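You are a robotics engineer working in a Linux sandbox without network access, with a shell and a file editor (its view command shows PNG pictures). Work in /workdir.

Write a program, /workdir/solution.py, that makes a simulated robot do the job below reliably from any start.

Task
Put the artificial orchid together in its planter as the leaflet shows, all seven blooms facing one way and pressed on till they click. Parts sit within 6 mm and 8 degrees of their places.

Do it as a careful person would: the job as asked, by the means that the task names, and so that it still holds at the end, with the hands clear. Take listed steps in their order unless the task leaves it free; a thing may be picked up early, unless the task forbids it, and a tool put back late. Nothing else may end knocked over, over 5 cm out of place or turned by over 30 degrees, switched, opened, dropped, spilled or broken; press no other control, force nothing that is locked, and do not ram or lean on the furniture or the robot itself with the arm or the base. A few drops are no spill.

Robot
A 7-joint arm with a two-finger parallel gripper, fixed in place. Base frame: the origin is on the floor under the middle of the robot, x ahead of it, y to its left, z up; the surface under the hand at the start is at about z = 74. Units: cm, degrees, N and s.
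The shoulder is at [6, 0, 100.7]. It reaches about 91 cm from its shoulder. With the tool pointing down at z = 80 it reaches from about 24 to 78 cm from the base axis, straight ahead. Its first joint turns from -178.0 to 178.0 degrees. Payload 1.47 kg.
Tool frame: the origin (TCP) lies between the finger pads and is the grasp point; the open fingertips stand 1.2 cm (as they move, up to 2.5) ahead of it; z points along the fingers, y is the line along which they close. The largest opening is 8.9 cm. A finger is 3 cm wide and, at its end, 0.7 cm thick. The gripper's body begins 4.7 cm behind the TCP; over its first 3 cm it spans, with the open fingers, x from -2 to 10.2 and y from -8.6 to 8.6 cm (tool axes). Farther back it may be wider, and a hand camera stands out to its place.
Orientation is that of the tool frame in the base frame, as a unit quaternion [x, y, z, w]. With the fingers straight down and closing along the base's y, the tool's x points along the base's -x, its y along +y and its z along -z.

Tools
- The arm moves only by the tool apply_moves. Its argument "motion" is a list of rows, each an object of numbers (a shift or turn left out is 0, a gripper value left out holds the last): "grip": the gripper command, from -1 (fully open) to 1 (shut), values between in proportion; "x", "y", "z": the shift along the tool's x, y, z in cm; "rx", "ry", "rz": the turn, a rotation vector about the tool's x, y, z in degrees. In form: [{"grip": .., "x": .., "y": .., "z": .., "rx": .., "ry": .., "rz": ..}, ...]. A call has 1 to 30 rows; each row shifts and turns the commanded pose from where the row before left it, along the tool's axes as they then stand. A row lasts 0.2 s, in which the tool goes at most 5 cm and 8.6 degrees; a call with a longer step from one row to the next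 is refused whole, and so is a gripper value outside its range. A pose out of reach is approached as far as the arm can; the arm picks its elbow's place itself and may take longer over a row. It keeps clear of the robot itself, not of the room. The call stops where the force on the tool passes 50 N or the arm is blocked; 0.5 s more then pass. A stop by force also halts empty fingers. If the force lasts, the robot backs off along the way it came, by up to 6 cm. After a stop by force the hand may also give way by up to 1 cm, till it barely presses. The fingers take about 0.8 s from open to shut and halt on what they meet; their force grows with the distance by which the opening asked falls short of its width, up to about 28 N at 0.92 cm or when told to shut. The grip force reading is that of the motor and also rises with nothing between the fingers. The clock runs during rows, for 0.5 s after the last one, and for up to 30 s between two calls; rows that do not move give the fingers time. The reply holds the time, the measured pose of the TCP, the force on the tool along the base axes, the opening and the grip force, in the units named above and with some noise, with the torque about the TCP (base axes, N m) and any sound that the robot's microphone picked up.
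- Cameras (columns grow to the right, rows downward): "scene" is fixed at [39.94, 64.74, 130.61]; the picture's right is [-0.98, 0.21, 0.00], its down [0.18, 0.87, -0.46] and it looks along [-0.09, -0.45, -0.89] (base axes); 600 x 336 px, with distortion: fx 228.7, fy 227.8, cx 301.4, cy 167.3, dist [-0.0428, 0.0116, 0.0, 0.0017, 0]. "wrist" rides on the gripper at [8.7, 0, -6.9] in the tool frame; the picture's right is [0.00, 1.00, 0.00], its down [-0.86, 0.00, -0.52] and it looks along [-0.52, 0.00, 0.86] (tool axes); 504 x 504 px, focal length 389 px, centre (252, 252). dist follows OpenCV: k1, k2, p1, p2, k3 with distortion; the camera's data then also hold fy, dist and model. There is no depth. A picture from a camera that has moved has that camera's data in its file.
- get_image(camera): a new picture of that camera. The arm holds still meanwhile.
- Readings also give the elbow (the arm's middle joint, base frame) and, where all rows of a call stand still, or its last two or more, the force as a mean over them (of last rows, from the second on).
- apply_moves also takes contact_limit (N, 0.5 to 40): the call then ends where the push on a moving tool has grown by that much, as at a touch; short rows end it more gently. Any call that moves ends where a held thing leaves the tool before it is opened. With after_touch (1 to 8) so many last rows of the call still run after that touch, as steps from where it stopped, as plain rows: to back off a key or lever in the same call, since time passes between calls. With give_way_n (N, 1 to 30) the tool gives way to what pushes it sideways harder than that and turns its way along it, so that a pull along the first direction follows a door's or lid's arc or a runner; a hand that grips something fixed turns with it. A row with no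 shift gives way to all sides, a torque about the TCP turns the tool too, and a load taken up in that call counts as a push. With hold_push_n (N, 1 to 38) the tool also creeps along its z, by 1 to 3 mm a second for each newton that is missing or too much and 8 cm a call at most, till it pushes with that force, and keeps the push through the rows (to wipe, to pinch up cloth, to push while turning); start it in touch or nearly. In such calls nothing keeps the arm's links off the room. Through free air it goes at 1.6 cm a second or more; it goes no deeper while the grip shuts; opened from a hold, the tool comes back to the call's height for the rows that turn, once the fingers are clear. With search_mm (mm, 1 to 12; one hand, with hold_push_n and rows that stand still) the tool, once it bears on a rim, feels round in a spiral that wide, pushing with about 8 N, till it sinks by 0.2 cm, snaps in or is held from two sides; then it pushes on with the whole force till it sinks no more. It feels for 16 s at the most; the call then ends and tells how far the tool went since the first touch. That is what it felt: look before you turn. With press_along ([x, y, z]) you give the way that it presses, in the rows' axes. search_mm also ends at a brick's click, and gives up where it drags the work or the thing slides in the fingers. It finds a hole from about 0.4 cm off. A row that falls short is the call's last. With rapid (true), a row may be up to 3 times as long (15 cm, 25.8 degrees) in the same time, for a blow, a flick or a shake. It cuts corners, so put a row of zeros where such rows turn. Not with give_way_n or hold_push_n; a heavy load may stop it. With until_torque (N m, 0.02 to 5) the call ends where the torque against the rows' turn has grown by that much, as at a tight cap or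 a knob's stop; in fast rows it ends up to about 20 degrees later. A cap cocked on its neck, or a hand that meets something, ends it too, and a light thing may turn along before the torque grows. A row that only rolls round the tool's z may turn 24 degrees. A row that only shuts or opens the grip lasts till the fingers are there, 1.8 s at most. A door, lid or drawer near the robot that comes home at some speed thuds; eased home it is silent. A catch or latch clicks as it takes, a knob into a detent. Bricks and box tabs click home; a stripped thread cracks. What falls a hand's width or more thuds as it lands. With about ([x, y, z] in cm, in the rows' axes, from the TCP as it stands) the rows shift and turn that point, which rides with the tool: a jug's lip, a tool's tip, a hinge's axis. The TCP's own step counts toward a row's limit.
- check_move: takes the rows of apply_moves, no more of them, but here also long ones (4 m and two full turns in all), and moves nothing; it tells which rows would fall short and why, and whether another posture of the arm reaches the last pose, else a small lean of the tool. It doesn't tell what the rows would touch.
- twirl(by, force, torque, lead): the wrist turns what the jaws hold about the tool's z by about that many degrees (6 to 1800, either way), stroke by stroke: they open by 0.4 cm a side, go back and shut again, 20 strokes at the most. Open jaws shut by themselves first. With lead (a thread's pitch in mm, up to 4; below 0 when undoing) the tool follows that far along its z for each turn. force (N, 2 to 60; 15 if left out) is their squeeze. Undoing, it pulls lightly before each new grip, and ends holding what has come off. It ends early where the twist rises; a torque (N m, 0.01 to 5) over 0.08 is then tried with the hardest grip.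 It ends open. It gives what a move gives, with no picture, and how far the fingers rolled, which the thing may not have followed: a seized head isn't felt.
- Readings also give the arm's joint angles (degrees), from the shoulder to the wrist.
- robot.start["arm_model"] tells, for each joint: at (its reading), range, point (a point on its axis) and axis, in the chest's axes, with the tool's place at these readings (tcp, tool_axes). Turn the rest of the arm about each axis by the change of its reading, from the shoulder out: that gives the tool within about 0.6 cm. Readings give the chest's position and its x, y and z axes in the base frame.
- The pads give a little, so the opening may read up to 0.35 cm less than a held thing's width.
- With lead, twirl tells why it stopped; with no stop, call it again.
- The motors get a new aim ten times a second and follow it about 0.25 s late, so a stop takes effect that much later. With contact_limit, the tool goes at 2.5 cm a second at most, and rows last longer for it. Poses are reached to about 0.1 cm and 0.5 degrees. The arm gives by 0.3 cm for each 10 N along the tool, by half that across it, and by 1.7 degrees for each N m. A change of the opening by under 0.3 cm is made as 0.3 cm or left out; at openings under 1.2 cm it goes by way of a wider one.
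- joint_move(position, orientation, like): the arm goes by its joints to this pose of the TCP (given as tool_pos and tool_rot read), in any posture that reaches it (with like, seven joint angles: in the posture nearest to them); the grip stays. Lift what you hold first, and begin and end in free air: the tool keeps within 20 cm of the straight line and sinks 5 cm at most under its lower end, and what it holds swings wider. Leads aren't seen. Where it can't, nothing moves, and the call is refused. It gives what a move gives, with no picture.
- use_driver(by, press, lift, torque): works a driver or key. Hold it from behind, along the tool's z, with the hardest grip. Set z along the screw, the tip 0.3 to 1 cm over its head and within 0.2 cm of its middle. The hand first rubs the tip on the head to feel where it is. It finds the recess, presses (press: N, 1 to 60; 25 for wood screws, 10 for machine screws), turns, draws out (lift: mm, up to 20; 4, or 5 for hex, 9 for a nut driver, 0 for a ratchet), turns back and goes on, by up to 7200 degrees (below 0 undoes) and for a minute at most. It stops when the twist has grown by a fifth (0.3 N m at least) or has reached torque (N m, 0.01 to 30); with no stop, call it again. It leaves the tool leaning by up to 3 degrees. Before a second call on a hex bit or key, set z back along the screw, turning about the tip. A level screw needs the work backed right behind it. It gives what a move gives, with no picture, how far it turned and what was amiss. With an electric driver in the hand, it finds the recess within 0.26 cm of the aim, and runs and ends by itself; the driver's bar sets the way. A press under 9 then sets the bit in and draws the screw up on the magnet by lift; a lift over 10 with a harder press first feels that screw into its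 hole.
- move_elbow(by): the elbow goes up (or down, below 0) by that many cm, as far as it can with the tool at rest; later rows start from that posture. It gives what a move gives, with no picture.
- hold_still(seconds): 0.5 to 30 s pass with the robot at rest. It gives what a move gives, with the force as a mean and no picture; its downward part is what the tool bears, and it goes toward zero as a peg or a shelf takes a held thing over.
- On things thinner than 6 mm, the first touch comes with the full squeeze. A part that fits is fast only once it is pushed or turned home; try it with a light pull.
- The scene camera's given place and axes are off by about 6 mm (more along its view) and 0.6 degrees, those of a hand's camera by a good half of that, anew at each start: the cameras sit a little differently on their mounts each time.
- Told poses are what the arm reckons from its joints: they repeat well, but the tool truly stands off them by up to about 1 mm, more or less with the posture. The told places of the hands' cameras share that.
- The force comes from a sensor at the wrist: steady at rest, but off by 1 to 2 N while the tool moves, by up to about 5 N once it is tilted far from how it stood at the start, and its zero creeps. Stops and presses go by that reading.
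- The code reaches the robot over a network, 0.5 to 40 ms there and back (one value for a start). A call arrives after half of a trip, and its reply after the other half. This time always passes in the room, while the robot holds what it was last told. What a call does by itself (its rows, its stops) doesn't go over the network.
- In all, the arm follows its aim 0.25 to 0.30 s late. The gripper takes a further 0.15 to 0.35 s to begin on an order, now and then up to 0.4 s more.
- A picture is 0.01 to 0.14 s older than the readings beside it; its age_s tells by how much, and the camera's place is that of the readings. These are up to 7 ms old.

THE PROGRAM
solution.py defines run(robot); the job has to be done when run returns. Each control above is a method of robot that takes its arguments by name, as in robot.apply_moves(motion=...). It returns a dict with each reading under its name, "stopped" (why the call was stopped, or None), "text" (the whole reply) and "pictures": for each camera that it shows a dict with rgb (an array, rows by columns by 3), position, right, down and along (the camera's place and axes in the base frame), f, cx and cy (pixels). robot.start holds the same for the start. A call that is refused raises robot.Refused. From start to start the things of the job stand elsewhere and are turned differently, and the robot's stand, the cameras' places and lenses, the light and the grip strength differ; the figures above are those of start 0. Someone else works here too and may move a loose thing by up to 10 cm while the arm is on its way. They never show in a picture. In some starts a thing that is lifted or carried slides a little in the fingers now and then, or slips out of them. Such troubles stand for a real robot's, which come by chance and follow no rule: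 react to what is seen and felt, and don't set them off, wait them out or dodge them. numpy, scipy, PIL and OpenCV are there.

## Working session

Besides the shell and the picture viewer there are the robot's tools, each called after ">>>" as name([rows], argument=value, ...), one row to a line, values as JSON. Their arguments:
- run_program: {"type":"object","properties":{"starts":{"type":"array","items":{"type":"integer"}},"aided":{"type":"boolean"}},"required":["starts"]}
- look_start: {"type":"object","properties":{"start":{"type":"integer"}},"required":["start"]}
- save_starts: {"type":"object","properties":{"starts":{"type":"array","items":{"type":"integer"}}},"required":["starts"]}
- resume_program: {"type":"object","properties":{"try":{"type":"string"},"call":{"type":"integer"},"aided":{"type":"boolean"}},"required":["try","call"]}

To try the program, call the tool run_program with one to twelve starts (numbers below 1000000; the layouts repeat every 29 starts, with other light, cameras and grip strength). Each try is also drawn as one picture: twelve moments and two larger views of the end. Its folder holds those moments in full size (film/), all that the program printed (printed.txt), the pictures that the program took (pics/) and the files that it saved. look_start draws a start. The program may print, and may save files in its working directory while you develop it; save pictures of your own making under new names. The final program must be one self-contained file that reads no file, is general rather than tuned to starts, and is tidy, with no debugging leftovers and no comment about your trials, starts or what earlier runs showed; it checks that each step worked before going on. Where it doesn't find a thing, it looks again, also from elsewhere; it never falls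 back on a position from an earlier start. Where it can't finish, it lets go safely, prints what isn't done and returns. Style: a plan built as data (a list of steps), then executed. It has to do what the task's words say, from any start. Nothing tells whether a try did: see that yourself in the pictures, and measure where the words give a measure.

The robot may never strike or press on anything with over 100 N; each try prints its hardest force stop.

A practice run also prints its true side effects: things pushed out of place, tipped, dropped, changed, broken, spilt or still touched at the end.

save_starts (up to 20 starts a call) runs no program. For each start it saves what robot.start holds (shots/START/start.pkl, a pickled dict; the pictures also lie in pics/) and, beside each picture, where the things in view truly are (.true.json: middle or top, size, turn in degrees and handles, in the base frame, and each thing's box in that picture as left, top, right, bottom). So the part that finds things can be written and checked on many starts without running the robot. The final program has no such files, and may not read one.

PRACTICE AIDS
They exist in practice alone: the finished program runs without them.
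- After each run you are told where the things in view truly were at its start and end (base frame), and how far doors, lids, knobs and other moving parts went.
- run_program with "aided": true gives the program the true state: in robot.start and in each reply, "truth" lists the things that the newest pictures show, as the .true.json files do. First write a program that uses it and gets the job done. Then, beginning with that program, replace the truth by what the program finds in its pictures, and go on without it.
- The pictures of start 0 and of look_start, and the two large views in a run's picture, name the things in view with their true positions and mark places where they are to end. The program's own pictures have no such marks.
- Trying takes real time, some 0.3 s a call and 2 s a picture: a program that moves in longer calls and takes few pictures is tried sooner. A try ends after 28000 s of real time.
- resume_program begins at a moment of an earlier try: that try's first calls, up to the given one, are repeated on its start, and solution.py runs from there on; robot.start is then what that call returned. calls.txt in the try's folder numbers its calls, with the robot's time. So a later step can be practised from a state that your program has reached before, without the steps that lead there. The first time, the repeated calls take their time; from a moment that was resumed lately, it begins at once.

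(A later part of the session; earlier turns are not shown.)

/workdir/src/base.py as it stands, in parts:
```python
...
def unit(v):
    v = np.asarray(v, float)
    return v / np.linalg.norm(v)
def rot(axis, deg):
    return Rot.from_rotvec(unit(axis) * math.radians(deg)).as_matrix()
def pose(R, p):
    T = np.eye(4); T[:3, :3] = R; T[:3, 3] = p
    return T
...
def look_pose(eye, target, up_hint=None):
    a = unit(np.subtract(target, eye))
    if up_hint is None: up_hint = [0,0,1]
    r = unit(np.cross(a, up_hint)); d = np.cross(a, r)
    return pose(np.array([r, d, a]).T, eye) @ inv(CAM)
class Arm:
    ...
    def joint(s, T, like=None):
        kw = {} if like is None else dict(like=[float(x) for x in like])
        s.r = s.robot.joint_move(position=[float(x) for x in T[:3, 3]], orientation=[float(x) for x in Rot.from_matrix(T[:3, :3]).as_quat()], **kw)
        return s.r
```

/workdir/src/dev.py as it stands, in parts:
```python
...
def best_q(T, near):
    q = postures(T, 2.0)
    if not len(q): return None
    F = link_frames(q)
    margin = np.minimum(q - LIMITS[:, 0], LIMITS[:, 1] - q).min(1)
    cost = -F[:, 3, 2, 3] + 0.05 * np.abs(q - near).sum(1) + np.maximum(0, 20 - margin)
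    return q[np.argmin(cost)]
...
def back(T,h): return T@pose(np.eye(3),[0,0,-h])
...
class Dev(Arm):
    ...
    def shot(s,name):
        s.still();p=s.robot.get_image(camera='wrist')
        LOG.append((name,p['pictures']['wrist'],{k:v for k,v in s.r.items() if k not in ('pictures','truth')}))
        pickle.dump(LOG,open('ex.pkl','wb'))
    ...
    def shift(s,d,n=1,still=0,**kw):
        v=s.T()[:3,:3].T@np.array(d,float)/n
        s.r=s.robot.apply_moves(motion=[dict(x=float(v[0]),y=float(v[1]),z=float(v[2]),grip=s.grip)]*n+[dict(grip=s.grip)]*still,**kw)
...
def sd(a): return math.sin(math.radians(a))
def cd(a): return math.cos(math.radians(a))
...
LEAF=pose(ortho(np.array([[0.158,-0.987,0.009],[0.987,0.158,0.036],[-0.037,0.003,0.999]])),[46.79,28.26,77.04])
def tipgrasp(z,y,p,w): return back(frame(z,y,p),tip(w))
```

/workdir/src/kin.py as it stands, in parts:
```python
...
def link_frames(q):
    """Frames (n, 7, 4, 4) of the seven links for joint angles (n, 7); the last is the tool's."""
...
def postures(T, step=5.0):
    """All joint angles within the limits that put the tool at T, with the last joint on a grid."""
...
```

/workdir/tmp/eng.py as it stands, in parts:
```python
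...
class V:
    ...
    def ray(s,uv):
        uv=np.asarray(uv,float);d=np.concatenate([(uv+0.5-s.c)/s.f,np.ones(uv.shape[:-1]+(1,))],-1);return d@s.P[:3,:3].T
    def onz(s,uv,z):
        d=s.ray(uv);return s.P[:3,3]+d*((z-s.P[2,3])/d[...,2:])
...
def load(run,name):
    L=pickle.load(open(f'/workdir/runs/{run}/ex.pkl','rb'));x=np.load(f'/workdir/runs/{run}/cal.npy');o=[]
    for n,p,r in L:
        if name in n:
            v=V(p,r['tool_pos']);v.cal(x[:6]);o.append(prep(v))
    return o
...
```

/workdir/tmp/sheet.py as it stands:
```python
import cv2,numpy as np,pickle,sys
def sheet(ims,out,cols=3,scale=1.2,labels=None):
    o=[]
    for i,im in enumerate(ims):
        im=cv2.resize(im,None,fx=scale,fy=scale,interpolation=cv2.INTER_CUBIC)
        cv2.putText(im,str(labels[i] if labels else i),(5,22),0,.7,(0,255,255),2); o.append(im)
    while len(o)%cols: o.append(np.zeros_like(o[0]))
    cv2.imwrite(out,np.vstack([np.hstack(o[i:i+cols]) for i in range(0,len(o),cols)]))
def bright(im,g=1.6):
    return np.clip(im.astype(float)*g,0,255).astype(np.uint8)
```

>>> resume_program(try="010_start6", call=37, aided=true)

```text
start 6: the program crashed; ended at 101 s after 35 calls; force stops 0; side effects: none; picture: runs/011_start6/film.png
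truly, at the start (base frame, cm): stone planter middle [47.6, 7.5, 77.5], turned 62.0 degrees; moss block middle [32.8, 9.2, 76.0], turned -97.0 degrees; long leaf middle [67.8, 32.7, 75.3], turned -12.0 degrees; long leaf middle [47.7, 34.2, 78.7], turned 81.0 degrees; short leaf middle [28.3, 43.3, 75.2], turned 104.0 degrees; short leaf middle [31.3, 19.9, 75.2], turned -152.0 degrees; short flower spike middle [50.1, -19.2, 82.7], turned -101.0 degrees; tall flower spike middle [55.7, -19.9, 86.7], turned -101.0 degrees; orchid bloom middle [38.8, -11.5, 78.5], turned -90.0 degrees; orchid bloom middle [38.8, -18.3, 78.5], turned -90.0 degrees; orchid bloom middle [38.9, -25.1, 78.5], turned -90.0 degrees; orchid bloom middle [38.9, -31.9, 78.5], turned -90.0 degrees; orchid bloom middle [32.0, -14.9, 78.5], turned -90.0 degrees; orchid bloom middle [32.1, -21.7, 78.5], turned -90.0 degrees; orchid bloom middle [32.1, -28.5, 78.5], turned -90.0 degrees; bloom peg block middle [35.3, -21.7, 75.9], turned -90.0 degrees
truly, at the end (base frame, cm): stone planter middle [47.6, 7.5, 77.5], turned 62.0 degrees; moss block middle [47.5, 7.5, 80.4], turned -118.0 degrees; long leaf middle [67.8, 32.7, 75.3], turned -12.0 degrees; long leaf middle [47.7, 34.8, 79.6], turned 82.0 degrees; short leaf middle [28.3, 43.3, 75.2], turned 104.0 degrees; short flower spike middle [50.1, -19.2, 82.7], turned -101.0 degrees; tall flower spike middle [55.7, -19.9, 86.7], turned -101.0 degrees; orchid bloom middle [32.0, -14.9, 78.5], turned -90.0 degrees; leaf block middle [43.5, 31.1, 75.5], turned -98.0 degrees
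back40 at: t=63.6 p=[46.66, 27.36, 80.2] F=[-0.1, 0.1, 0.0] M=[-0.01, -0.02, -0.03] w=4.12 gf=0.0 stop=None
    ['mean force: [-0.18, 0.04, 0.04]']
back40 shut: t=65.8 p=[46.67, 27.36, 80.19] F=[-0.3, -1.0, 0.0] M=[0.0, -0.03, -0.03] w=2.48 gf=28.0 stop=None
    ['mean force: [-0.39, -0.96, -0.05]']
back60 at: t=76.0 p=[46.63, 26.97, 79.87] F=[0.0, -0.3, -0.1] M=[0.03, -0.02, -0.03] w=4.05 gf=0.1 stop=None
    ['mean force: [-0.12, -0.23, -0.12]']
back60 shut: t=78.4 p=[46.62, 26.92, 79.85] F=[-0.2, -1.1, -0.2] M=[0.01, -0.03, -0.05] w=1.36 gf=27.8 stop=None
    ['mean force: [-0.22, -1.03, -0.03]']
back25 at: t=89.1 p=[46.48, 26.5, 80.2] F=[-0.6, -0.2, -0.2] M=[0.05, -0.09, -0.04] w=4.05 gf=0.2 stop=None
    ['mean force: [-0.4, -0.07, -0.25]']
back25 shut: t=91.5 p=[46.49, 26.5, 80.2] F=[-0.1, 0.1, -0.3] M=[0.04, -0.07, -0.04] w=1.32 gf=28.2 stop=None
    ['mean force: [-0.11, 0.05, -0.21]']
Traceback (most recent call last):
  File "solution.py", line 180, in run
    a.jm(back(G,7),hi=100 if name in('back40','side70') else None);a.hand(w)
    ~~~~^^^^^^^^^^^^^^^^^^^^^^^^^^^^^^^^^^^^^^^^^^^^^^^^^^^^^^^^^^
  File "solution.py", line 146, in jm
    s.joint(T,q)
    ~~~~~~~^^^^^
  File "solution.py", line 48, in joint
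    s.r = s.robot.joint_move(position=[float(x) for x in T[:3, 3]], orientation=[float(x) for x in Rot.from_matrix(T[:3, :3]).as_quat()], **kw)
          ~~~~~~~~~~~~~~~~~~^^^^^^^^^^^^^^^^^^^^^^^^^^^^^^^^^^^^^^^^^^^^^^^^^^^^^^^^^^^^^^^^^^^^^^^^^^^^^^^^^^^^^^^^^^^^^^^^^^^^^^^^^^^^^^^^^^^
Refused: it found no way there; nothing moved
```

```bash
cd /workdir; cp runs/008_start6/cal.npy runs/011_start6/; cat > tmp/sh.py <<'E'
import sys,pickle,cv2,numpy as np
sys.path.insert(0,'/workdir/tmp')
from sheet import *
import glob
run=sorted(glob.glob('/workdir/runs/%s*'%sys.argv[1]))[-1]
L=pickle.load(open(run+'/ex.pkl','rb'))
cols=int(sys.argv[2]) if len(sys.argv)>2 else 3
sheet([((p['rgb'][:,:,::-1]/255.)**.7*255).astype('u1') for n,p,r in L],'/workdir/tmp/a.png',cols,min(1.3,3.6/cols),[n for n,p,r in L])
E
python tmp/sh.py 011
```

```text
(no output)
```

View /workdir/tmp/a.png

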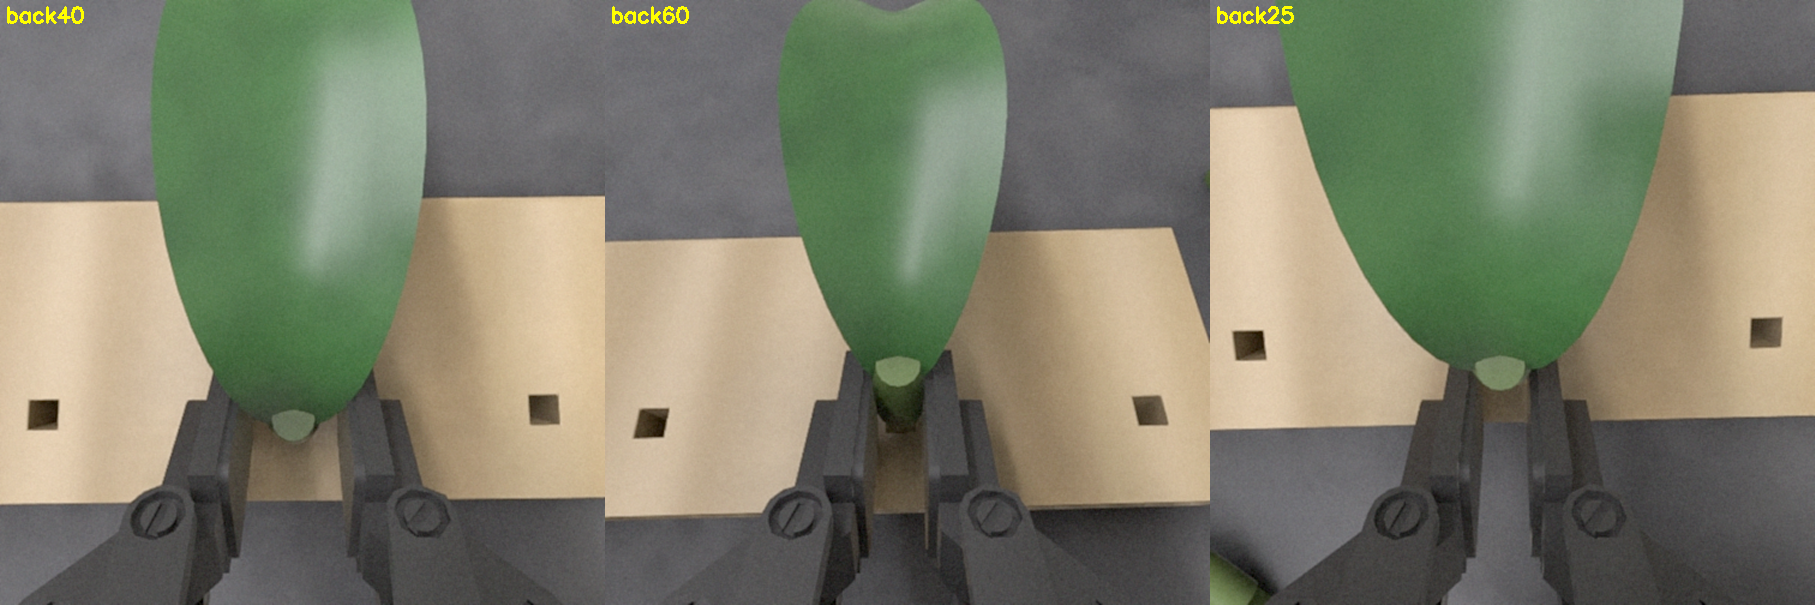

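View /workdir/runs/011_start6/film.png

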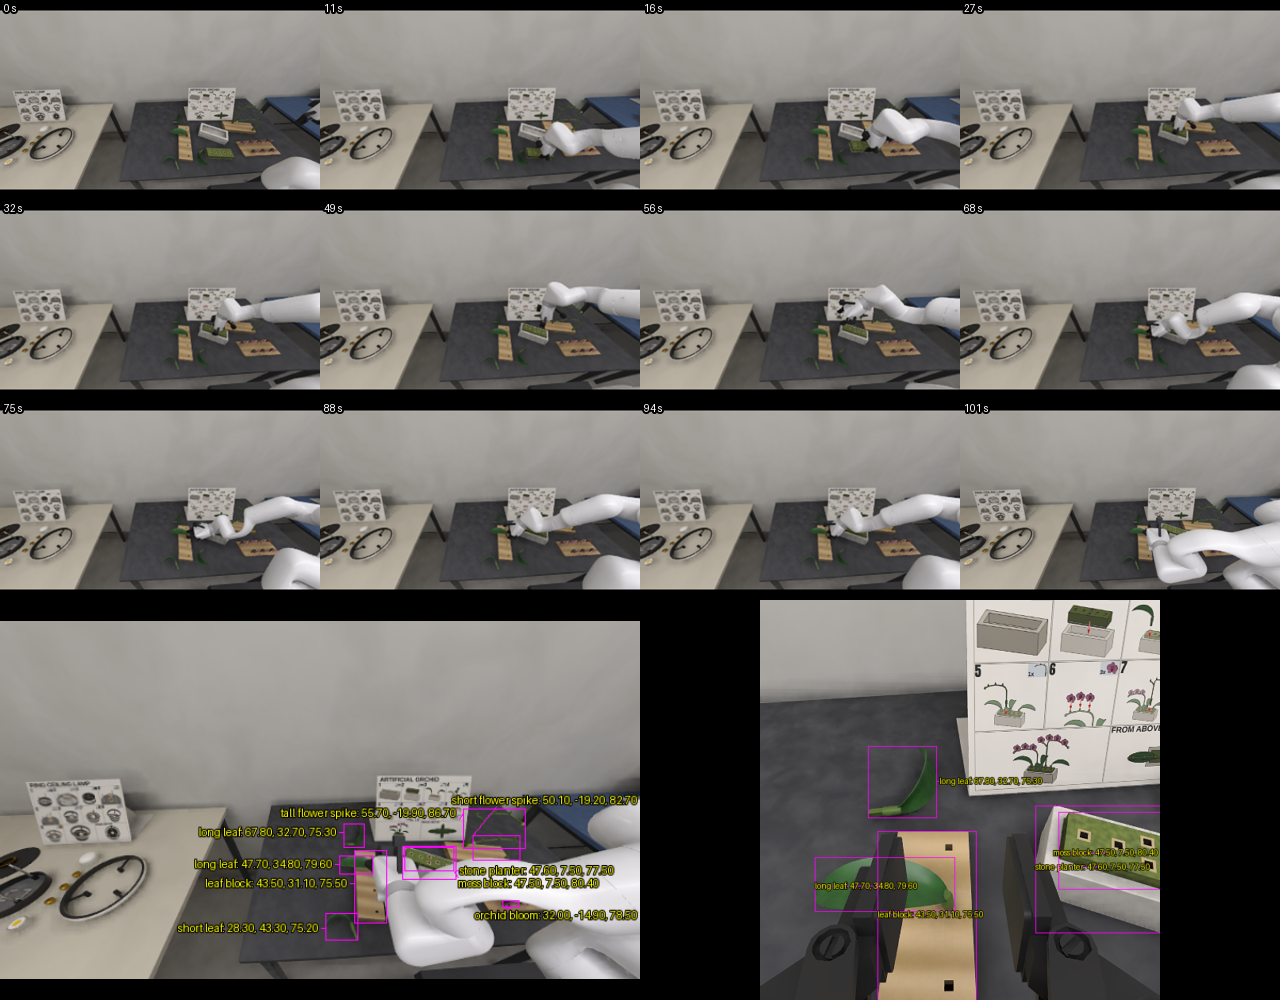

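```bash
cd /workdir; tail -8 runs/011_start6/calls.txt; cat > tmp/t.py <<'E'
for f in ('base','kin','dev'): exec(open(f'/workdir/src/{f}.py').read())
L=pickle.load(open('runs/011_start6/ex.pkl','rb'));q0=np.array(L[-1][2]['joint angles']);print(q0)
G=LEAF@tipgrasp([0,-sd(70),-cd(70)],[-1,0,0],[0,-.8,1.65],1.34)
if G[2,0]<0: G=G@pose(rot([0,0,1],180),[0,0,0])
T=back(G,7);q=best_q(T,q0);U=T.copy();U[2,3]=100;qu=best_q(U,q);print(np.round(q),np.round(qu));print(np.round(T,2))
for s in np.linspace(0,1,6): print(np.round(link_frames(qu*(1-s)+q*s)[0,[3,4,5,6],:3,3].ravel()))
Q=postures(T,15);print(np.round(Q))
E
python tmp/t.py
```

```text
64 90.4 s apply_moves
65 91.5 s hold_still
66 92.5 s hold_still
67 92.5 s get_image
68 93.9 s apply_moves
69 95.2 s apply_moves
70 96.4 s apply_moves
71 101.3 s joint_move
[-21.6  20.1  50.  137.6  12.1  16.6 -67.2]
[  27.   24.   42.  143. -100.   82.  156.] [ 34. -14.  33. 145. -78.  61. 126.]
[[ 3.500e-01 -1.600e-01  9.200e-01  3.880e+01]
 [-2.000e-02 -9.900e-01 -1.600e-01  2.972e+01]
 [ 9.400e-01  4.000e-02 -3.400e-01  8.196e+01]
 [ 0.000e+00  0.000e+00  0.000e+00  1.000e+00]]
[  2.   1. 130.  17.  28. 113.  17.  28. 113.  39.  30. 100.]
[  5.   3. 130.  17.  29. 110.  17.  29. 110.  40.  29.  96.]
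[  8.   5. 130.  18.  29. 106.  18.  29. 106.  40.  29.  93.]
[ 12.   7. 129.  18.  30. 103.  18.  30. 103.  40.  29.  89.]
[ 15.   9. 128.  18.  30. 100.  18.  30. 100.  40.  29.  85.]
[ 18.  10. 126.  18.  30.  97.  18.  30.  97.  39.  30.  82.]
[[ 140.  111.  -91.  126. -112.  -42. -142.]
 [ 139.   98.  -84.  123. -130.  -32. -128.]
 [ 137.   91.  -79.  120. -146.  -28. -112.]
 [ 136.   86.  -74.  119. -162.  -26.  -98.]
 [ 133.   79.  -63.  118.  169.  -26.  -68.]
 [ 131.   74.  -58.  119.  153.  -27.  -53.]
 [ 127.   69.  -52.  122.  138.  -30.  -38.]
 [ 121.   62.  -43.  125.  121.  -36.  -22.]
 [  84.   47.   -6.  128.   92.  -65.   -7.]
 [ -15.   99.   77.  150. -165.  141.  112.]
 [ -12.   85.   78.  148. -145.  135.  128.]
 [  -6.   63.   76.  146. -124.  120.  142.]
 [ -40. -111.   89.  126. -112.  -42. -142.]
 [ -41.  -98.   96.  123. -130.  -32. -128.]
 [ -43.  -91.  101.  120. -146.  -28. -112.]
 [ -44.  -86.  106.  119. -162.  -26.  -98.]
 [ -47.  -79.  117.  118.  169.  -26.  -68.]
 [ -49.  -74.  122.  119.  153.  -27.  -53.]
 [ -53.  -69.  128.  122.  138.  -30.  -38.]
 [ -59.  -62.  137.  125.  121.  -36.  -22.]
 [ -96.  -47.  174.  128.   92.  -65.   -7.]
 [ 165.  -99. -103.  150. -165.  141.  112.]
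 [ 168.  -85. -102.  148. -145.  135.  128.]
 [ 174.  -63. -104.  146. -124.  120.  142.]
 [  74.   47.    4.  128.   88.  -73.   -7.]
 [ 159.  102.  -65.  144.   67.   26.   53.]
 [ 153.   88.  -65.  147.   45.   14.   68.]
 [ 151.   82.  -67.  149.   25.   10.   82.]
 [ 149.   77.  -70.  150.    5.    9.   98.]
 [ 148.   73.  -73.  150.  -15.    9.  112.]
 [ 145.   67.  -75.  148.  -35.   12.  128.]
 [ 142.   58.  -74.  146.  -56.   18.  142.]
 [ -21. -102.  115.  144.   67.   26.   53.]
 [ -27.  -88.  115.  147.   45.   14.   68.]
 [ -29.  -82.  113.  149.   25.   10.   82.]
 [ -31.  -77.  110.  150.    5.    9.   98.]
 [ -32.  -73.  107.  150.  -15.    9.  112.]
 [ -35.  -67.  105.  148.  -35.   12.  128.]
 [ -38.  -58.  106.  146.  -56.   18.  142.]]
```

```bash
cd /workdir; python - <<'E'
import pickle,numpy as np
for s in range(29):
    d=pickle.load(open(f'shots/{s}/start.pkl','rb'));p=d['pictures']['scene']
    print(s,np.round(p['position']),np.round(p['along'],2),round(p['f']),p['rgb'].shape,d['tool_pos'],d['joint angles'][0])
E
cat > src/p3.py <<'E'
def run(robot):
    a=Dev(robot)
    sc=np.array(robot.start['pictures']['scene']['position'])
    def goq(q):
        q0=np.array(a.r['joint angles']);n=math.ceil(np.abs(q-q0).max()/40)
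        for i in range(1,n+1):
            qi=q0+(q-q0)*i/n;a.joint(link_frames(qi)[0,6],qi);print(np.round(qi),np.round(np.array(a.r['joint angles'])-qi,1),a.r['time_s'])
    a.shift([0,0,14],4)
    for eye,tgt in (([50,-20,122],sc),([55,-5,125],[-10,20,110]),([55,-5,125],[0,0,80]),([30,-45,120],[0,0,85]),([30,-45,125],[-10,20,130]),([45,20,120],[0,0,85]),([30,-10,135],[75,0,80]),([45,-30,120],[75,0,85])):
        near=np.array(a.r['joint angles']);best=None
        for h in ([0,0,1],[0,0,-1]):
            T=look_pose(eye,tgt,h);q=best_q(T,near)
            if q is not None and (best is None or np.abs(q-near).sum()<np.abs(best-near).sum()): best=q
        if best is None: print('no ik');continue
        if min(link_frames(near+(best-near)*s)[0,3:,2,3].min() for s in np.linspace(0,1,20))<105: print('low');continue
        try: goq(best)
        except robot.Refused as e: print(e);continue
        a.shot(str(tgt))
E
cat src/base.py src/kin.py src/dev.py src/p3.py > solution.py
```

```text
0 [ 40.  65. 131.] [-0.09 -0.45 -0.89] 229 (336, 600, 3) [42.73, 32.0, 100.06] 38.4
1 [ 40.  65. 148.] [-0.3  -0.49 -0.82] 237 (336, 600, 3) [39.02, 3.64, 110.52] 76.6
2 [ 40.  65. 148.] [-0.13 -0.44 -0.89] 228 (336, 600, 3) [40.92, 10.38, 110.16] 85.8
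3 [ 22.  65. 131.] [ 0.47 -0.07 -0.88] 191 (336, 600, 3) [21.72, 32.05, 105.67] 64.8
4 [  5.  65. 148.] [ 0.44 -0.17 -0.88] 221 (336, 600, 3) [41.11, 23.98, 110.79] 42.2
5 [ 22. -50. 132.] [ 0.59  0.44 -0.68] 248 (336, 600, 3) [41.92, 17.47, 110.22] 79.8
6 [  5.  50. 148.] [ 0.77 -0.04 -0.63] 191 (336, 600, 3) [36.75, -36.21, 102.33] -47.6
7 [ 40.  65. 132.] [-0.3  -0.35 -0.89] 191 (336, 600, 3) [40.87, 34.33, 105.56] 43.0
8 [ 40.  50. 131.] [-0.25 -0.16 -0.96] 191 (336, 600, 3) [18.39, 33.47, 109.9] 70.6
9 [  5.  50. 147.] [ 0.44 -0.15 -0.89] 264 (336, 600, 3) [45.47, 8.49, 100.61] 55.1
10 [ 22.  65. 147.] [ 0.37 -0.01 -0.93] 229 (336, 600, 3) [33.6, 33.63, 106.08] 50.2
11 [ 40.  65. 148.] [-0.16 -0.46 -0.87] 219 (336, 600, 3) [45.82, 8.74, 108.57] 89.2
12 [ 22. -65. 147.] [-0.12  0.45 -0.88] 244 (336, 600, 3) [44.93, -11.09, 109.71] -42.4
13 [ 40. -65. 132.] [-0.14  0.75 -0.65] 247 (336, 600, 3) [43.32, -0.61, 111.0] -85.3
14 [ 40.  65. 148.] [ 0.21 -0.34 -0.92] 203 (336, 600, 3) [21.21, 45.0, 104.99] 70.2
15 [ 40.  65. 132.] [ 0.56 -0.5  -0.66] 231 (336, 600, 3) [43.33, -16.24, 100.28] -43.6
16 [ 22.  65. 147.] [ 0.19 -0.68 -0.71] 234 (336, 600, 3) [23.62, -38.16, 102.77] -65.2
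17 [ 40.  65. 147.] [ 0.26 -0.53 -0.81] 257 (336, 600, 3) [46.0, 4.82, 100.1] 60.2
18 [ 40.  50. 147.] [-0.23 -0.09 -0.97] 230 (336, 600, 3) [20.62, 37.61, 107.83] 69.7
19 [ 40.  65. 148.] [-0.24 -0.46 -0.85] 263 (336, 600, 3) [41.25, 20.96, 104.81] 54.1
20 [  5.  65. 132.] [-0.01 -0.57 -0.82] 218 (336, 600, 3) [20.12, 30.82, 104.0] 63.9
21 [  5.  50. 147.] [ 0.54  0.2  -0.82] 191 (336, 600, 3) [46.12, 3.87, 104.0] 47.4
22 [ 40.  65. 147.] [-0.38 -0.29 -0.88] 205 (336, 600, 3) [26.18, 30.16, 100.2] 56.6
23 [ 40.  65. 131.] [ 0.   -0.49 -0.87] 204 (336, 600, 3) [39.43, 36.0, 105.76] 47.0
24 [ 40.  65. 147.] [-0.33 -0.47 -0.82] 228 (336, 600, 3) [39.14, -2.09, 107.75] 81.2
25 [ 22.  50. 148.] [-0.2  -0.48 -0.85] 221 (336, 600, 3) [35.86, -36.61, 106.94] -50.8
26 [ 40.  65. 132.] [-0.02 -0.75 -0.66] 281 (336, 600, 3) [34.78, 10.09, 109.9] 63.5
27 [ 22.  50. 147.] [ 0.18 -0.29 -0.94] 208 (336, 600, 3) [44.49, 12.8, 103.41] 77.0
28 [ 40.  50. 148.] [-0.19 -0.07 -0.98] 222 (336, 600, 3) [4.11, 46.99, 105.45] 92.1
```

>>> run_program(starts=[6], aided=true)

```text
start 6: the program ran to its end; ended at 35 s after 32 calls; force stops 0; side effects: none; picture: runs/012_start6/film.png
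truly, at the start (base frame, cm): stone planter middle [47.6, 7.5, 77.5], turned 62.0 degrees; moss block middle [32.8, 9.2, 76.0], turned -97.0 degrees; long leaf middle [67.8, 32.7, 75.3], turned -12.0 degrees; long leaf middle [47.7, 34.2, 78.7], turned 81.0 degrees; short leaf middle [28.3, 43.3, 75.2], turned 104.0 degrees; short leaf middle [31.3, 19.9, 75.2], turned -152.0 degrees; short flower spike middle [50.1, -19.2, 82.7], turned -101.0 degrees; tall flower spike middle [55.7, -19.9, 86.7], turned -101.0 degrees; orchid bloom middle [38.8, -11.5, 78.5], turned -90.0 degrees; orchid bloom middle [38.8, -18.3, 78.5], turned -90.0 degrees; orchid bloom middle [38.9, -25.1, 78.5], turned -90.0 degrees; orchid bloom middle [38.9, -31.9, 78.5], turned -90.0 degrees; orchid bloom middle [32.0, -14.9, 78.5], turned -90.0 degrees; orchid bloom middle [32.1, -21.7, 78.5], turned -90.0 degrees; orchid bloom middle [32.1, -28.5, 78.5], turned -90.0 degrees; bloom peg block middle [35.3, -21.7, 75.9], turned -90.0 degrees
truly, at the end (base frame, cm): stone planter middle [47.6, 7.5, 77.5], turned 62.0 degrees; moss block middle [32.8, 9.2, 76.0], turned -97.0 degrees; long leaf middle [67.8, 32.7, 75.3], turned -12.0 degrees; long leaf middle [47.7, 34.2, 78.7], turned 81.0 degrees; short leaf middle [28.3, 43.3, 75.2], turned 104.0 degrees; short leaf middle [31.3, 19.9, 75.2], turned -152.0 degrees; short flower spike middle [50.1, -19.2, 82.7], turned -101.0 degrees; tall flower spike middle [55.7, -19.9, 86.7], turned -101.0 degrees; orchid bloom middle [38.8, -11.5, 78.5], turned -90.0 degrees; orchid bloom middle [38.8, -18.3, 78.5], turned -90.0 degrees; orchid bloom middle [38.9, -25.1, 78.5], turned -90.0 degrees; orchid bloom middle [38.9, -31.9, 78.5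], turned -90.0 degrees; orchid bloom middle [32.0, -14.9, 78.5], turned -90.0 degrees; orchid bloom middle [32.1, -21.7, 78.5], turned -90.0 degrees; orchid bloom middle [32.1, -28.5, 78.5], turned -90.0 degrees; spike block middle [53.2, -17.9, 75.5], turned -101.0 degrees
low
[-45.  12.   5.  77.  11. 106.  95.] [ 1.8 -0.  -2.1  0.1  0.3  0.  -0.2] 3.0
[-43.  22.  13.  73.  23. 117.  60.] [ 1.2 -0.  -1.4 -0.2  0.2  0.2 -0.4] 4.4
[-41.  31.  21.  69.  34. 127.  25.] [-0.9  0.3  1.6 -0.1 -0.6 -0.1  0.4] 5.9
[-39.  41.  28.  65.  45. 137. -10.] [ 0.1  0.1  0.1 -0.3 -0.1  0.1 -0.2] 7.3
[-38.  50.  36.  61.  56. 148. -45.] [-0.5 -0.   0.8  0.5 -0.5 -0.4 -0.3] 8.8
[-36.  60.  44.  57.  68. 158. -80.] [-0.8  0.4  1.8  0.4 -1.2 -0.7  0. ] 10.2
[-37.  44.  44.  59.  42. 148. -52.] [ 0.1 -0.2 -0.5  0.3  0.3  0.2 -0.1] 12.6
[-37.  28.  42.  60.  18. 139. -23.] [ 0.5 -0.8 -1.6  0.8  0.7 -0.3 -0.8] 13.9
[-38.  12.  40.  61.  -6. 129.   6.] [ 2.2 -0.4 -3.1  0.   0.7 -0.  -0.3] 15.2
[-56.  14.  29.  61.  -6. 129.   1.] [ 5.1 -0.4 -6.5 -0.2  1.3  0.1 -0.8] 18.2
[-77.  16.  21.  62.  -7. 129.  -2.] [-0.4 -0.4  0.4  0.5  0.4 -0.4  0.1] 19.4
low
[-50.   5.  34.  74.  -1. 126.  -1.] [-2.   0.2  2.9 -0.  -0.3 -0.1  0.8] 21.8
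[-23.  -6.  46.  86.   4. 122.  -0.] [ 0.4  0.2  0.1 -0.  -0.  -0.3  0.4] 23.1
[-24.  -9.  37.  84.   5. 119.  37.] [-0.3 -0.   0.2  0.   0.2  0.  -0.2] 26.4
[-26. -11.  27.  83.   6. 116.  75.] [ 1.2 -0.  -0.7  0.1 -0.2 -0.2  0.5] 27.9
[-27. -14.  18.  81.   7. 113. 112.] [-1.1 -0.3  0.9  0.1  0.3 -0.1 -0.1] 29.4
[-29. -17.   8.  80.   8. 110. 150.] [-0.5 -0.1  0.2  0.   0.3 -0.1 -0.1] 30.8
[-38.  -6.  11.  80.  13. 100. 125.] [ 8.9  0.1 -7.9  0.1 -0.9 -0.2  0.6] 33.1
[-47.   6.  13.  81.  18.  90. 102.] [ 2.7  0.2 -2.8 -0.2  0.2  0.2 -0.1] 34.4
```

```bash
cd /workdir; cp runs/008_start6/cal.npy runs/012_start6/; python tmp/sh.py 012
```

```text
(no output)
```

View /workdir/tmp/a.png

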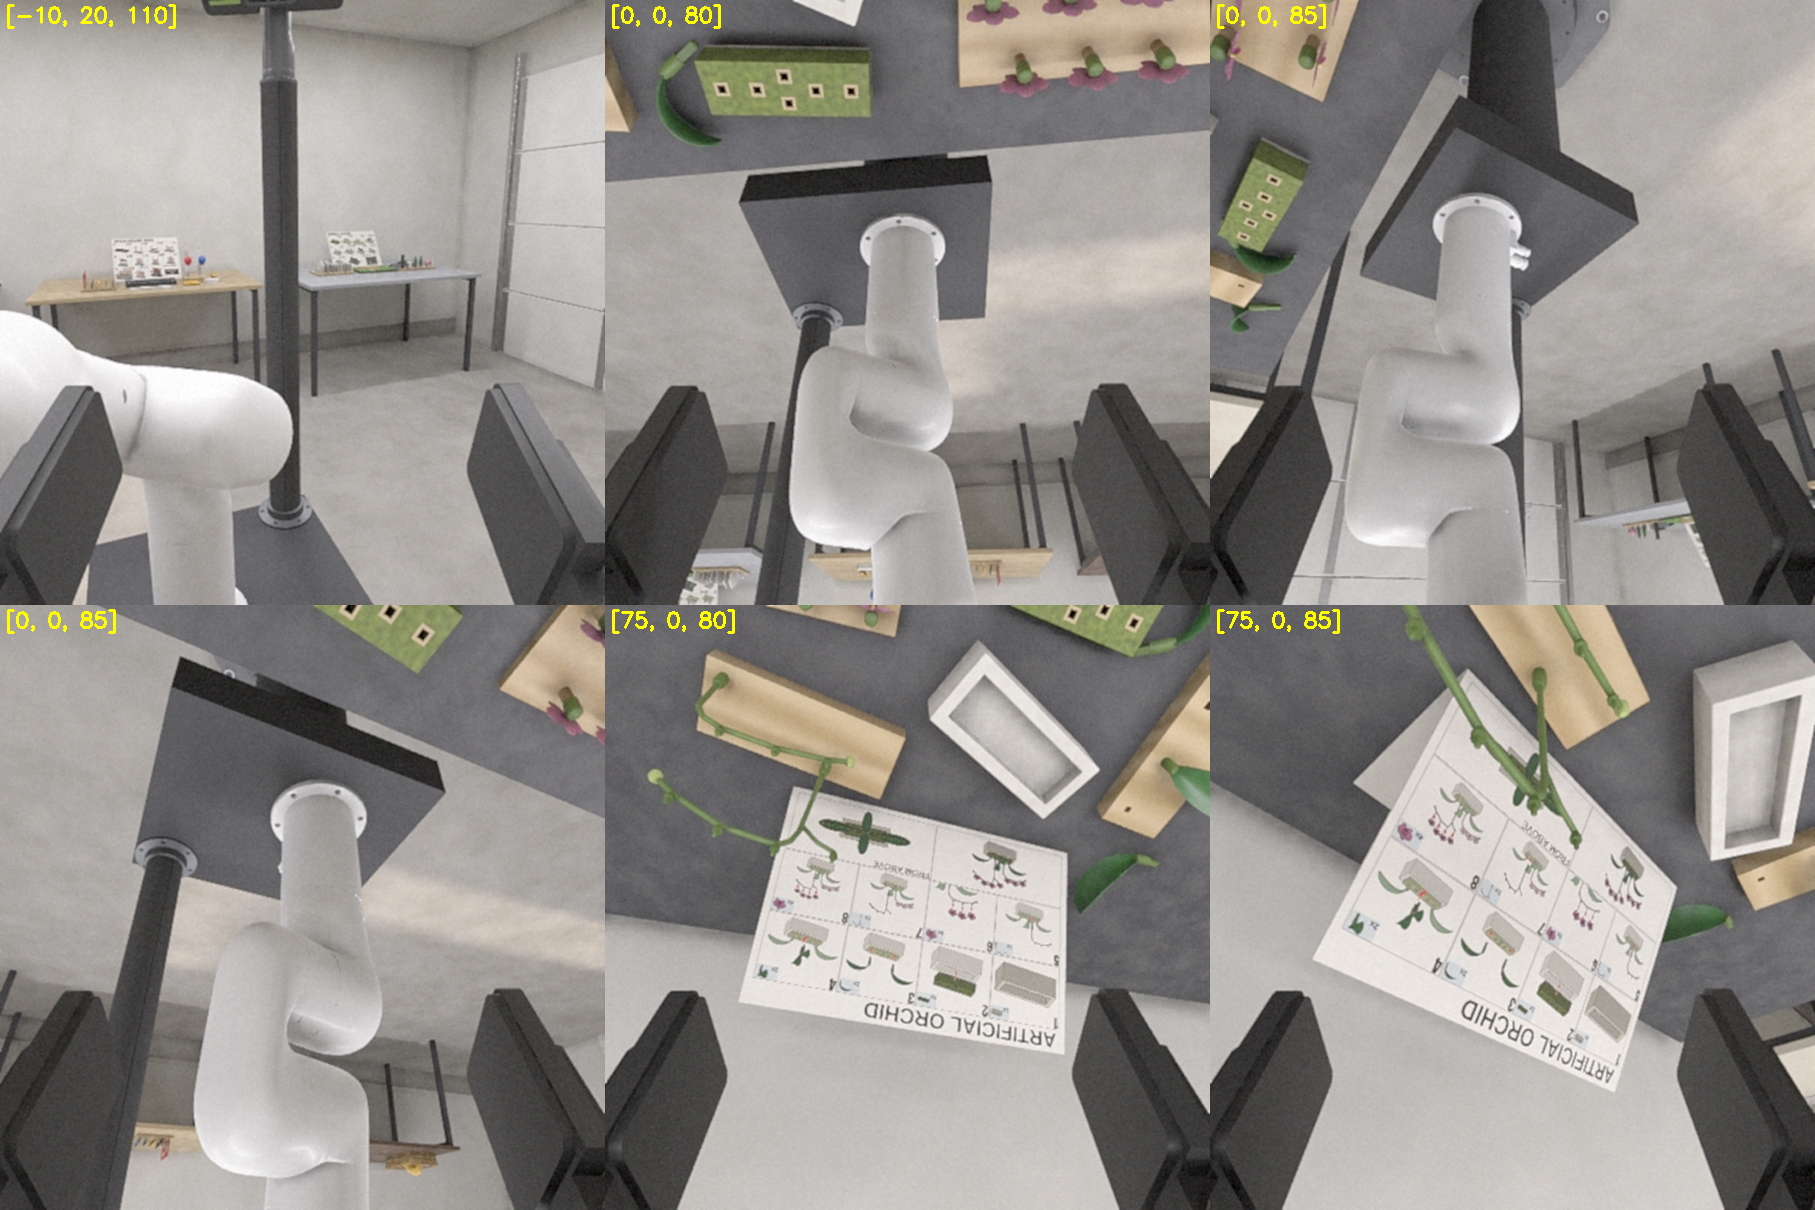

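```bash
cd /workdir; cat > tmp/t.py <<'E'
exec(open('/workdir/tmp/eng.py').read())
vs=load('012_start6','')
def px(i,x,y): return ((x-605*(i%3))/1.2,(y-605*(i//3))/1.2)
def tri(obs):
    A=np.zeros((3,3));b=np.zeros(3)
    for i,x,y in obs:
        d=unit(vs[i].ray(px(i,x,y)));M=np.eye(3)-np.outer(d,d);A+=M;b+=M@vs[i].P[:3,3]
    return np.round(np.linalg.solve(A,b),1)
for i,x,y in [(1,740,202),(1,991,182),(1,985,317),(1,818,316),(0,285,513),(3,165,857),(3,173,686),(3,444,792),(2,1458,125),(2,1637,224),(2,1362,274)]: print(i,np.round(vs[i].onz(px(i,x,y),74),1))
print('leaflet',tri([(4,739,1001),(5,1313,958)]),tri([(4,1064,1053),(5,1615,1090)]),tri([(4,1068,853),(5,1678,886)]),tri([(4,793,787),(5,1467,671)]),vs[5].onz(px(5,1354,782),74))
v=vs[0]
for x,y in [(261,82),(297,82),(278,10),(203,5),(342,5)]:
    d=v.ray(px(0,x,y));t=(-17-v.P[0,3])/d[0];print(np.round(v.P[:3,3]+t*d,1))
E
python tmp/t.py
cat > src/p3.py <<'E'
def run(robot):
    a=Dev(robot)
    sc=np.array(robot.start['pictures']['scene']['position']);sg=np.sign(sc[1])
    def goq(q):
        q0=np.array(a.r['joint angles']);n=math.ceil(np.abs(q-q0).max()/60)
        for i in range(1,n+1):
            qi=q0+(q-q0)*i/n;a.joint(link_frames(qi)[0,6],qi)
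    a.shift([0,0,10],4)
    for eye,tgt in (([60,0,120],[10,35*sg,132]),([55,-25*sg,120],[10,35*sg,132]),([65,20*sg,112],[15,40*sg,132])):
        near=np.array(a.r['joint angles']);best=None
        for ro in range(0,360,30):
            T=look_pose(eye,tgt,rot(np.subtract(tgt,eye),ro)@[0,0,1]);q=best_q(T,near)
            if q is not None and (best is None or np.abs(q-near).sum()<np.abs(best-near).sum()) and min(link_frames(near+(q-near)*s)[0,3:,2,3].min() for s in np.linspace(0,1,20))>105: best=q
        if best is None: print('no ik');continue
        try: goq(best)
        except robot.Refused as e: print(e);continue
        a.shot(str(tgt))
E
cat src/base.py src/kin.py src/dev.py src/p3.py > solution.py
```

```text
1 [16.2 21.4 74. ]
1 [ 16.1 -12.8  74. ]
1 [-13.5 -13.   74. ]
1 [-10.2  17.1  74. ]
0 [-9.9 17.  74. ]
3 [-10.4  17.3  74. ]
3 [16.4 21.4 74. ]
3 [ 16.2 -12.8  74. ]
2 [ 16.1 -13.2  74. ]
2 [-13.5 -12.6  74. ]
2 [15.9 21.3 74. ]
leaflet [ 76.9 -19.5 100.4] [ 78.9  22.5 100.4] [64.  23.6 74.4] [ 61.9 -18.7  74.8] [ 81.18258968 -19.66249036  74.        ]
[-17.   16.6 142.2]
[-17.   22.3 142.6]
[-17.   19.4 152.2]
[-17.    8.4 151.5]
[-17.   29.8 154.2]
```

>>> run_program(starts=[0,13], aided=true)

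```text
start 0: the program ran to its end; ended at 13 s after 12 calls; force stops 0; side effects: none; picture: runs/013_start0/film.png
truly, at the start (base frame, cm): stone planter middle [36.8, 47.9, 77.5], turned -55.0 degrees; moss block middle [27.6, 41.7, 76.0], turned -45.0 degrees; long leaf middle [19.9, 76.7, 75.3], turned -176.0 degrees; long leaf middle [37.0, 71.6, 75.3], turned -9.0 degrees; short leaf middle [16.7, 42.8, 75.2], turned -24.0 degrees; short leaf middle [1.7, 69.0, 75.2], turned -111.0 degrees; short flower spike middle [61.4, 37.7, 82.7], turned -45.0 degrees; tall flower spike middle [65.2, 41.9, 86.7], turned -45.0 degrees; orchid bloom middle [51.9, 37.8, 78.5], turned -47.0 degrees; orchid bloom middle [56.5, 32.8, 78.5], turned -47.0 degrees; orchid bloom middle [61.1, 27.8, 78.5], turned -47.0 degrees; orchid bloom middle [65.8, 22.8, 78.5], turned -47.0 degrees; orchid bloom middle [49.2, 30.7, 78.5], turned -47.0 degrees; orchid bloom middle [53.8, 25.7, 78.5], turned -47.0 degrees; orchid bloom middle [58.5, 20.7, 78.5], turned -47.0 degrees; bloom peg block middle [56.3, 27.9, 75.9], turned -47.0 degrees
truly, at the end (base frame, cm): stone planter middle [36.8, 47.9, 77.5], turned -55.0 degrees; moss block middle [27.6, 41.7, 76.0], turned -45.0 degrees; long leaf middle [19.9, 76.7, 75.3], turned -176.0 degrees; long leaf middle [37.0, 71.6, 75.3], turned -9.0 degrees; short leaf middle [16.7, 42.8, 75.2], turned -24.0 degrees; short leaf middle [1.7, 69.0, 75.2], turned -111.0 degrees; short flower spike middle [61.4, 37.7, 82.7], turned -45.0 degrees; tall flower spike middle [65.2, 41.9, 86.7], turned -45.0 degrees; orchid bloom middle [51.9, 37.8, 78.5], turned -47.0 degrees; orchid bloom middle [56.5, 32.8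, 78.5], turned -47.0 degrees; orchid bloom middle [61.1, 27.8, 78.5], turned -47.0 degrees; orchid bloom middle [65.8, 22.8, 78.5], turned -47.0 degrees; orchid bloom middle [49.2, 30.7, 78.5], turned -47.0 degrees; orchid bloom middle [53.8, 25.7, 78.5], turned -47.0 degrees; orchid bloom middle [58.5, 20.7, 78.5], turned -47.0 degrees; bloom peg block middle [56.3, 27.9, 75.9], turned -47.0 degrees

start 13: the program ran to its end; ended at 9 s after 8 calls; force stops 0; side effects: none; picture: runs/013_start13/film.png
truly, at the start (base frame, cm): stone planter middle [57.7, 3.1, 77.5], turned -70.0 degrees; moss block middle [36.1, 9.5, 76.0], turned 124.0 degrees; long leaf middle [65.7, 39.6, 75.3], turned -97.0 degrees; long leaf middle [52.2, 28.6, 78.7], turned 90.0 degrees; short leaf middle [37.0, -13.1, 78.2], turned 176.0 degrees; short leaf middle [38.5, 40.0, 75.2], turned -120.0 degrees; short flower spike middle [54.6, -31.4, 82.7], turned -95.0 degrees; tall flower spike middle [60.2, -31.6, 86.7], turned -95.0 degrees; orchid bloom middle [40.3, -18.5, 78.5], turned -76.0 degrees; orchid bloom middle [41.9, -25.1, 78.5], turned -76.0 degrees; orchid bloom middle [43.6, -31.7, 78.5], turned -76.0 degrees; orchid bloom middle [45.3, -38.3, 78.5], turned -76.0 degrees; orchid bloom middle [34.5, -23.5, 78.5], turned -76.0 degrees; orchid bloom middle [36.2, -30.1, 78.5], turned -76.0 degrees; orchid bloom middle [37.8, -36.7, 78.5], turned -76.0 degrees; leaf block middle [48.5, 24.5, 75.5], turned -90.0 degrees
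truly, at the end (base frame, cm): stone planter middle [57.7, 3.1, 77.5], turned -70.0 degrees; moss block middle [36.1, 9.5, 76.0], turned 124.0 degrees; long leaf middle [65.7, 39.6, 75.3], turned -97.0 degrees; long leaf middle [52.2, 28.6, 78.7], turned 90.0 degrees; short leaf middle [36.9, -13.1, 78.2], turned 176.0 degrees; short leaf middle [38.5, 40.0, 75.2], turned -120.0 degrees; short flower spike middle [54.6, -31.4, 82.7], turned -95.0 degrees; tall flower spike middle [60.2, -31.6, 86.7], turned -95.0 degrees; orchid bloom middle [40.3, -18.5, 78.5], turned -76.0 degrees; orchid bloom middle [41.9, -25.1, 78.5], turned -76.0 degrees; orchid bloom middle [43.6, -31.7, 78.5], turned -76.0 degrees; orchid bloom middle [45.3, -38.3, 78.5], turned -76.0 degrees; orchid bloom middle [34.5, -23.5, 78.5], turned -76.0 degrees; orchid bloom middle [36.2, -30.1, 78.5], turned -76.0 degrees; orchid bloom middle [37.8, -36.7, 78.5], turned -76.0 degrees; spike block middle [57.6, -29.8, 75.5], turned -95.0 degrees
it found no way there; nothing moved
it found no way there; nothing moved
```

```bash
cd /workdir; python - <<'E'
import sys;sys.path.insert(0,'tmp')
from sheet import *
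L=pickle.load(open('runs/013_start0/ex.pkl','rb'))+pickle.load(open('runs/013_start13/ex.pkl','rb'))
sheet([p['rgb'][:,:,::-1].copy() for n,p,r in L],'tmp/a.png',2,1.4)
for n,p,r in L: print(r['joint angles'],r['tool_pos'])
E
cat runs/013_start13/calls.txt
```

```text
[-19.3, 25.5, -9.0, 84.7, 83.6, 142.2, -14.7] [49.48, 2.74, 122.0]
[-51.2, 35.6, -1.0, 69.1, 82.0, 147.5, -10.5] [45.84, -19.04, 121.71]
[-23.3, 44.2, 30.7, 77.0, 73.5, 119.8, -8.6] [54.6, 20.02, 115.6]
[6.2, 40.7, -3.6, 76.2, -87.2, 131.0, 10.0] [54.57, -20.11, 115.65]
1 1.4 s apply_moves
2 3.3 s joint_move
3 4.8 s joint_move
4 7.8 s joint_move
5 8.9 s hold_still
6 8.9 s get_image
```

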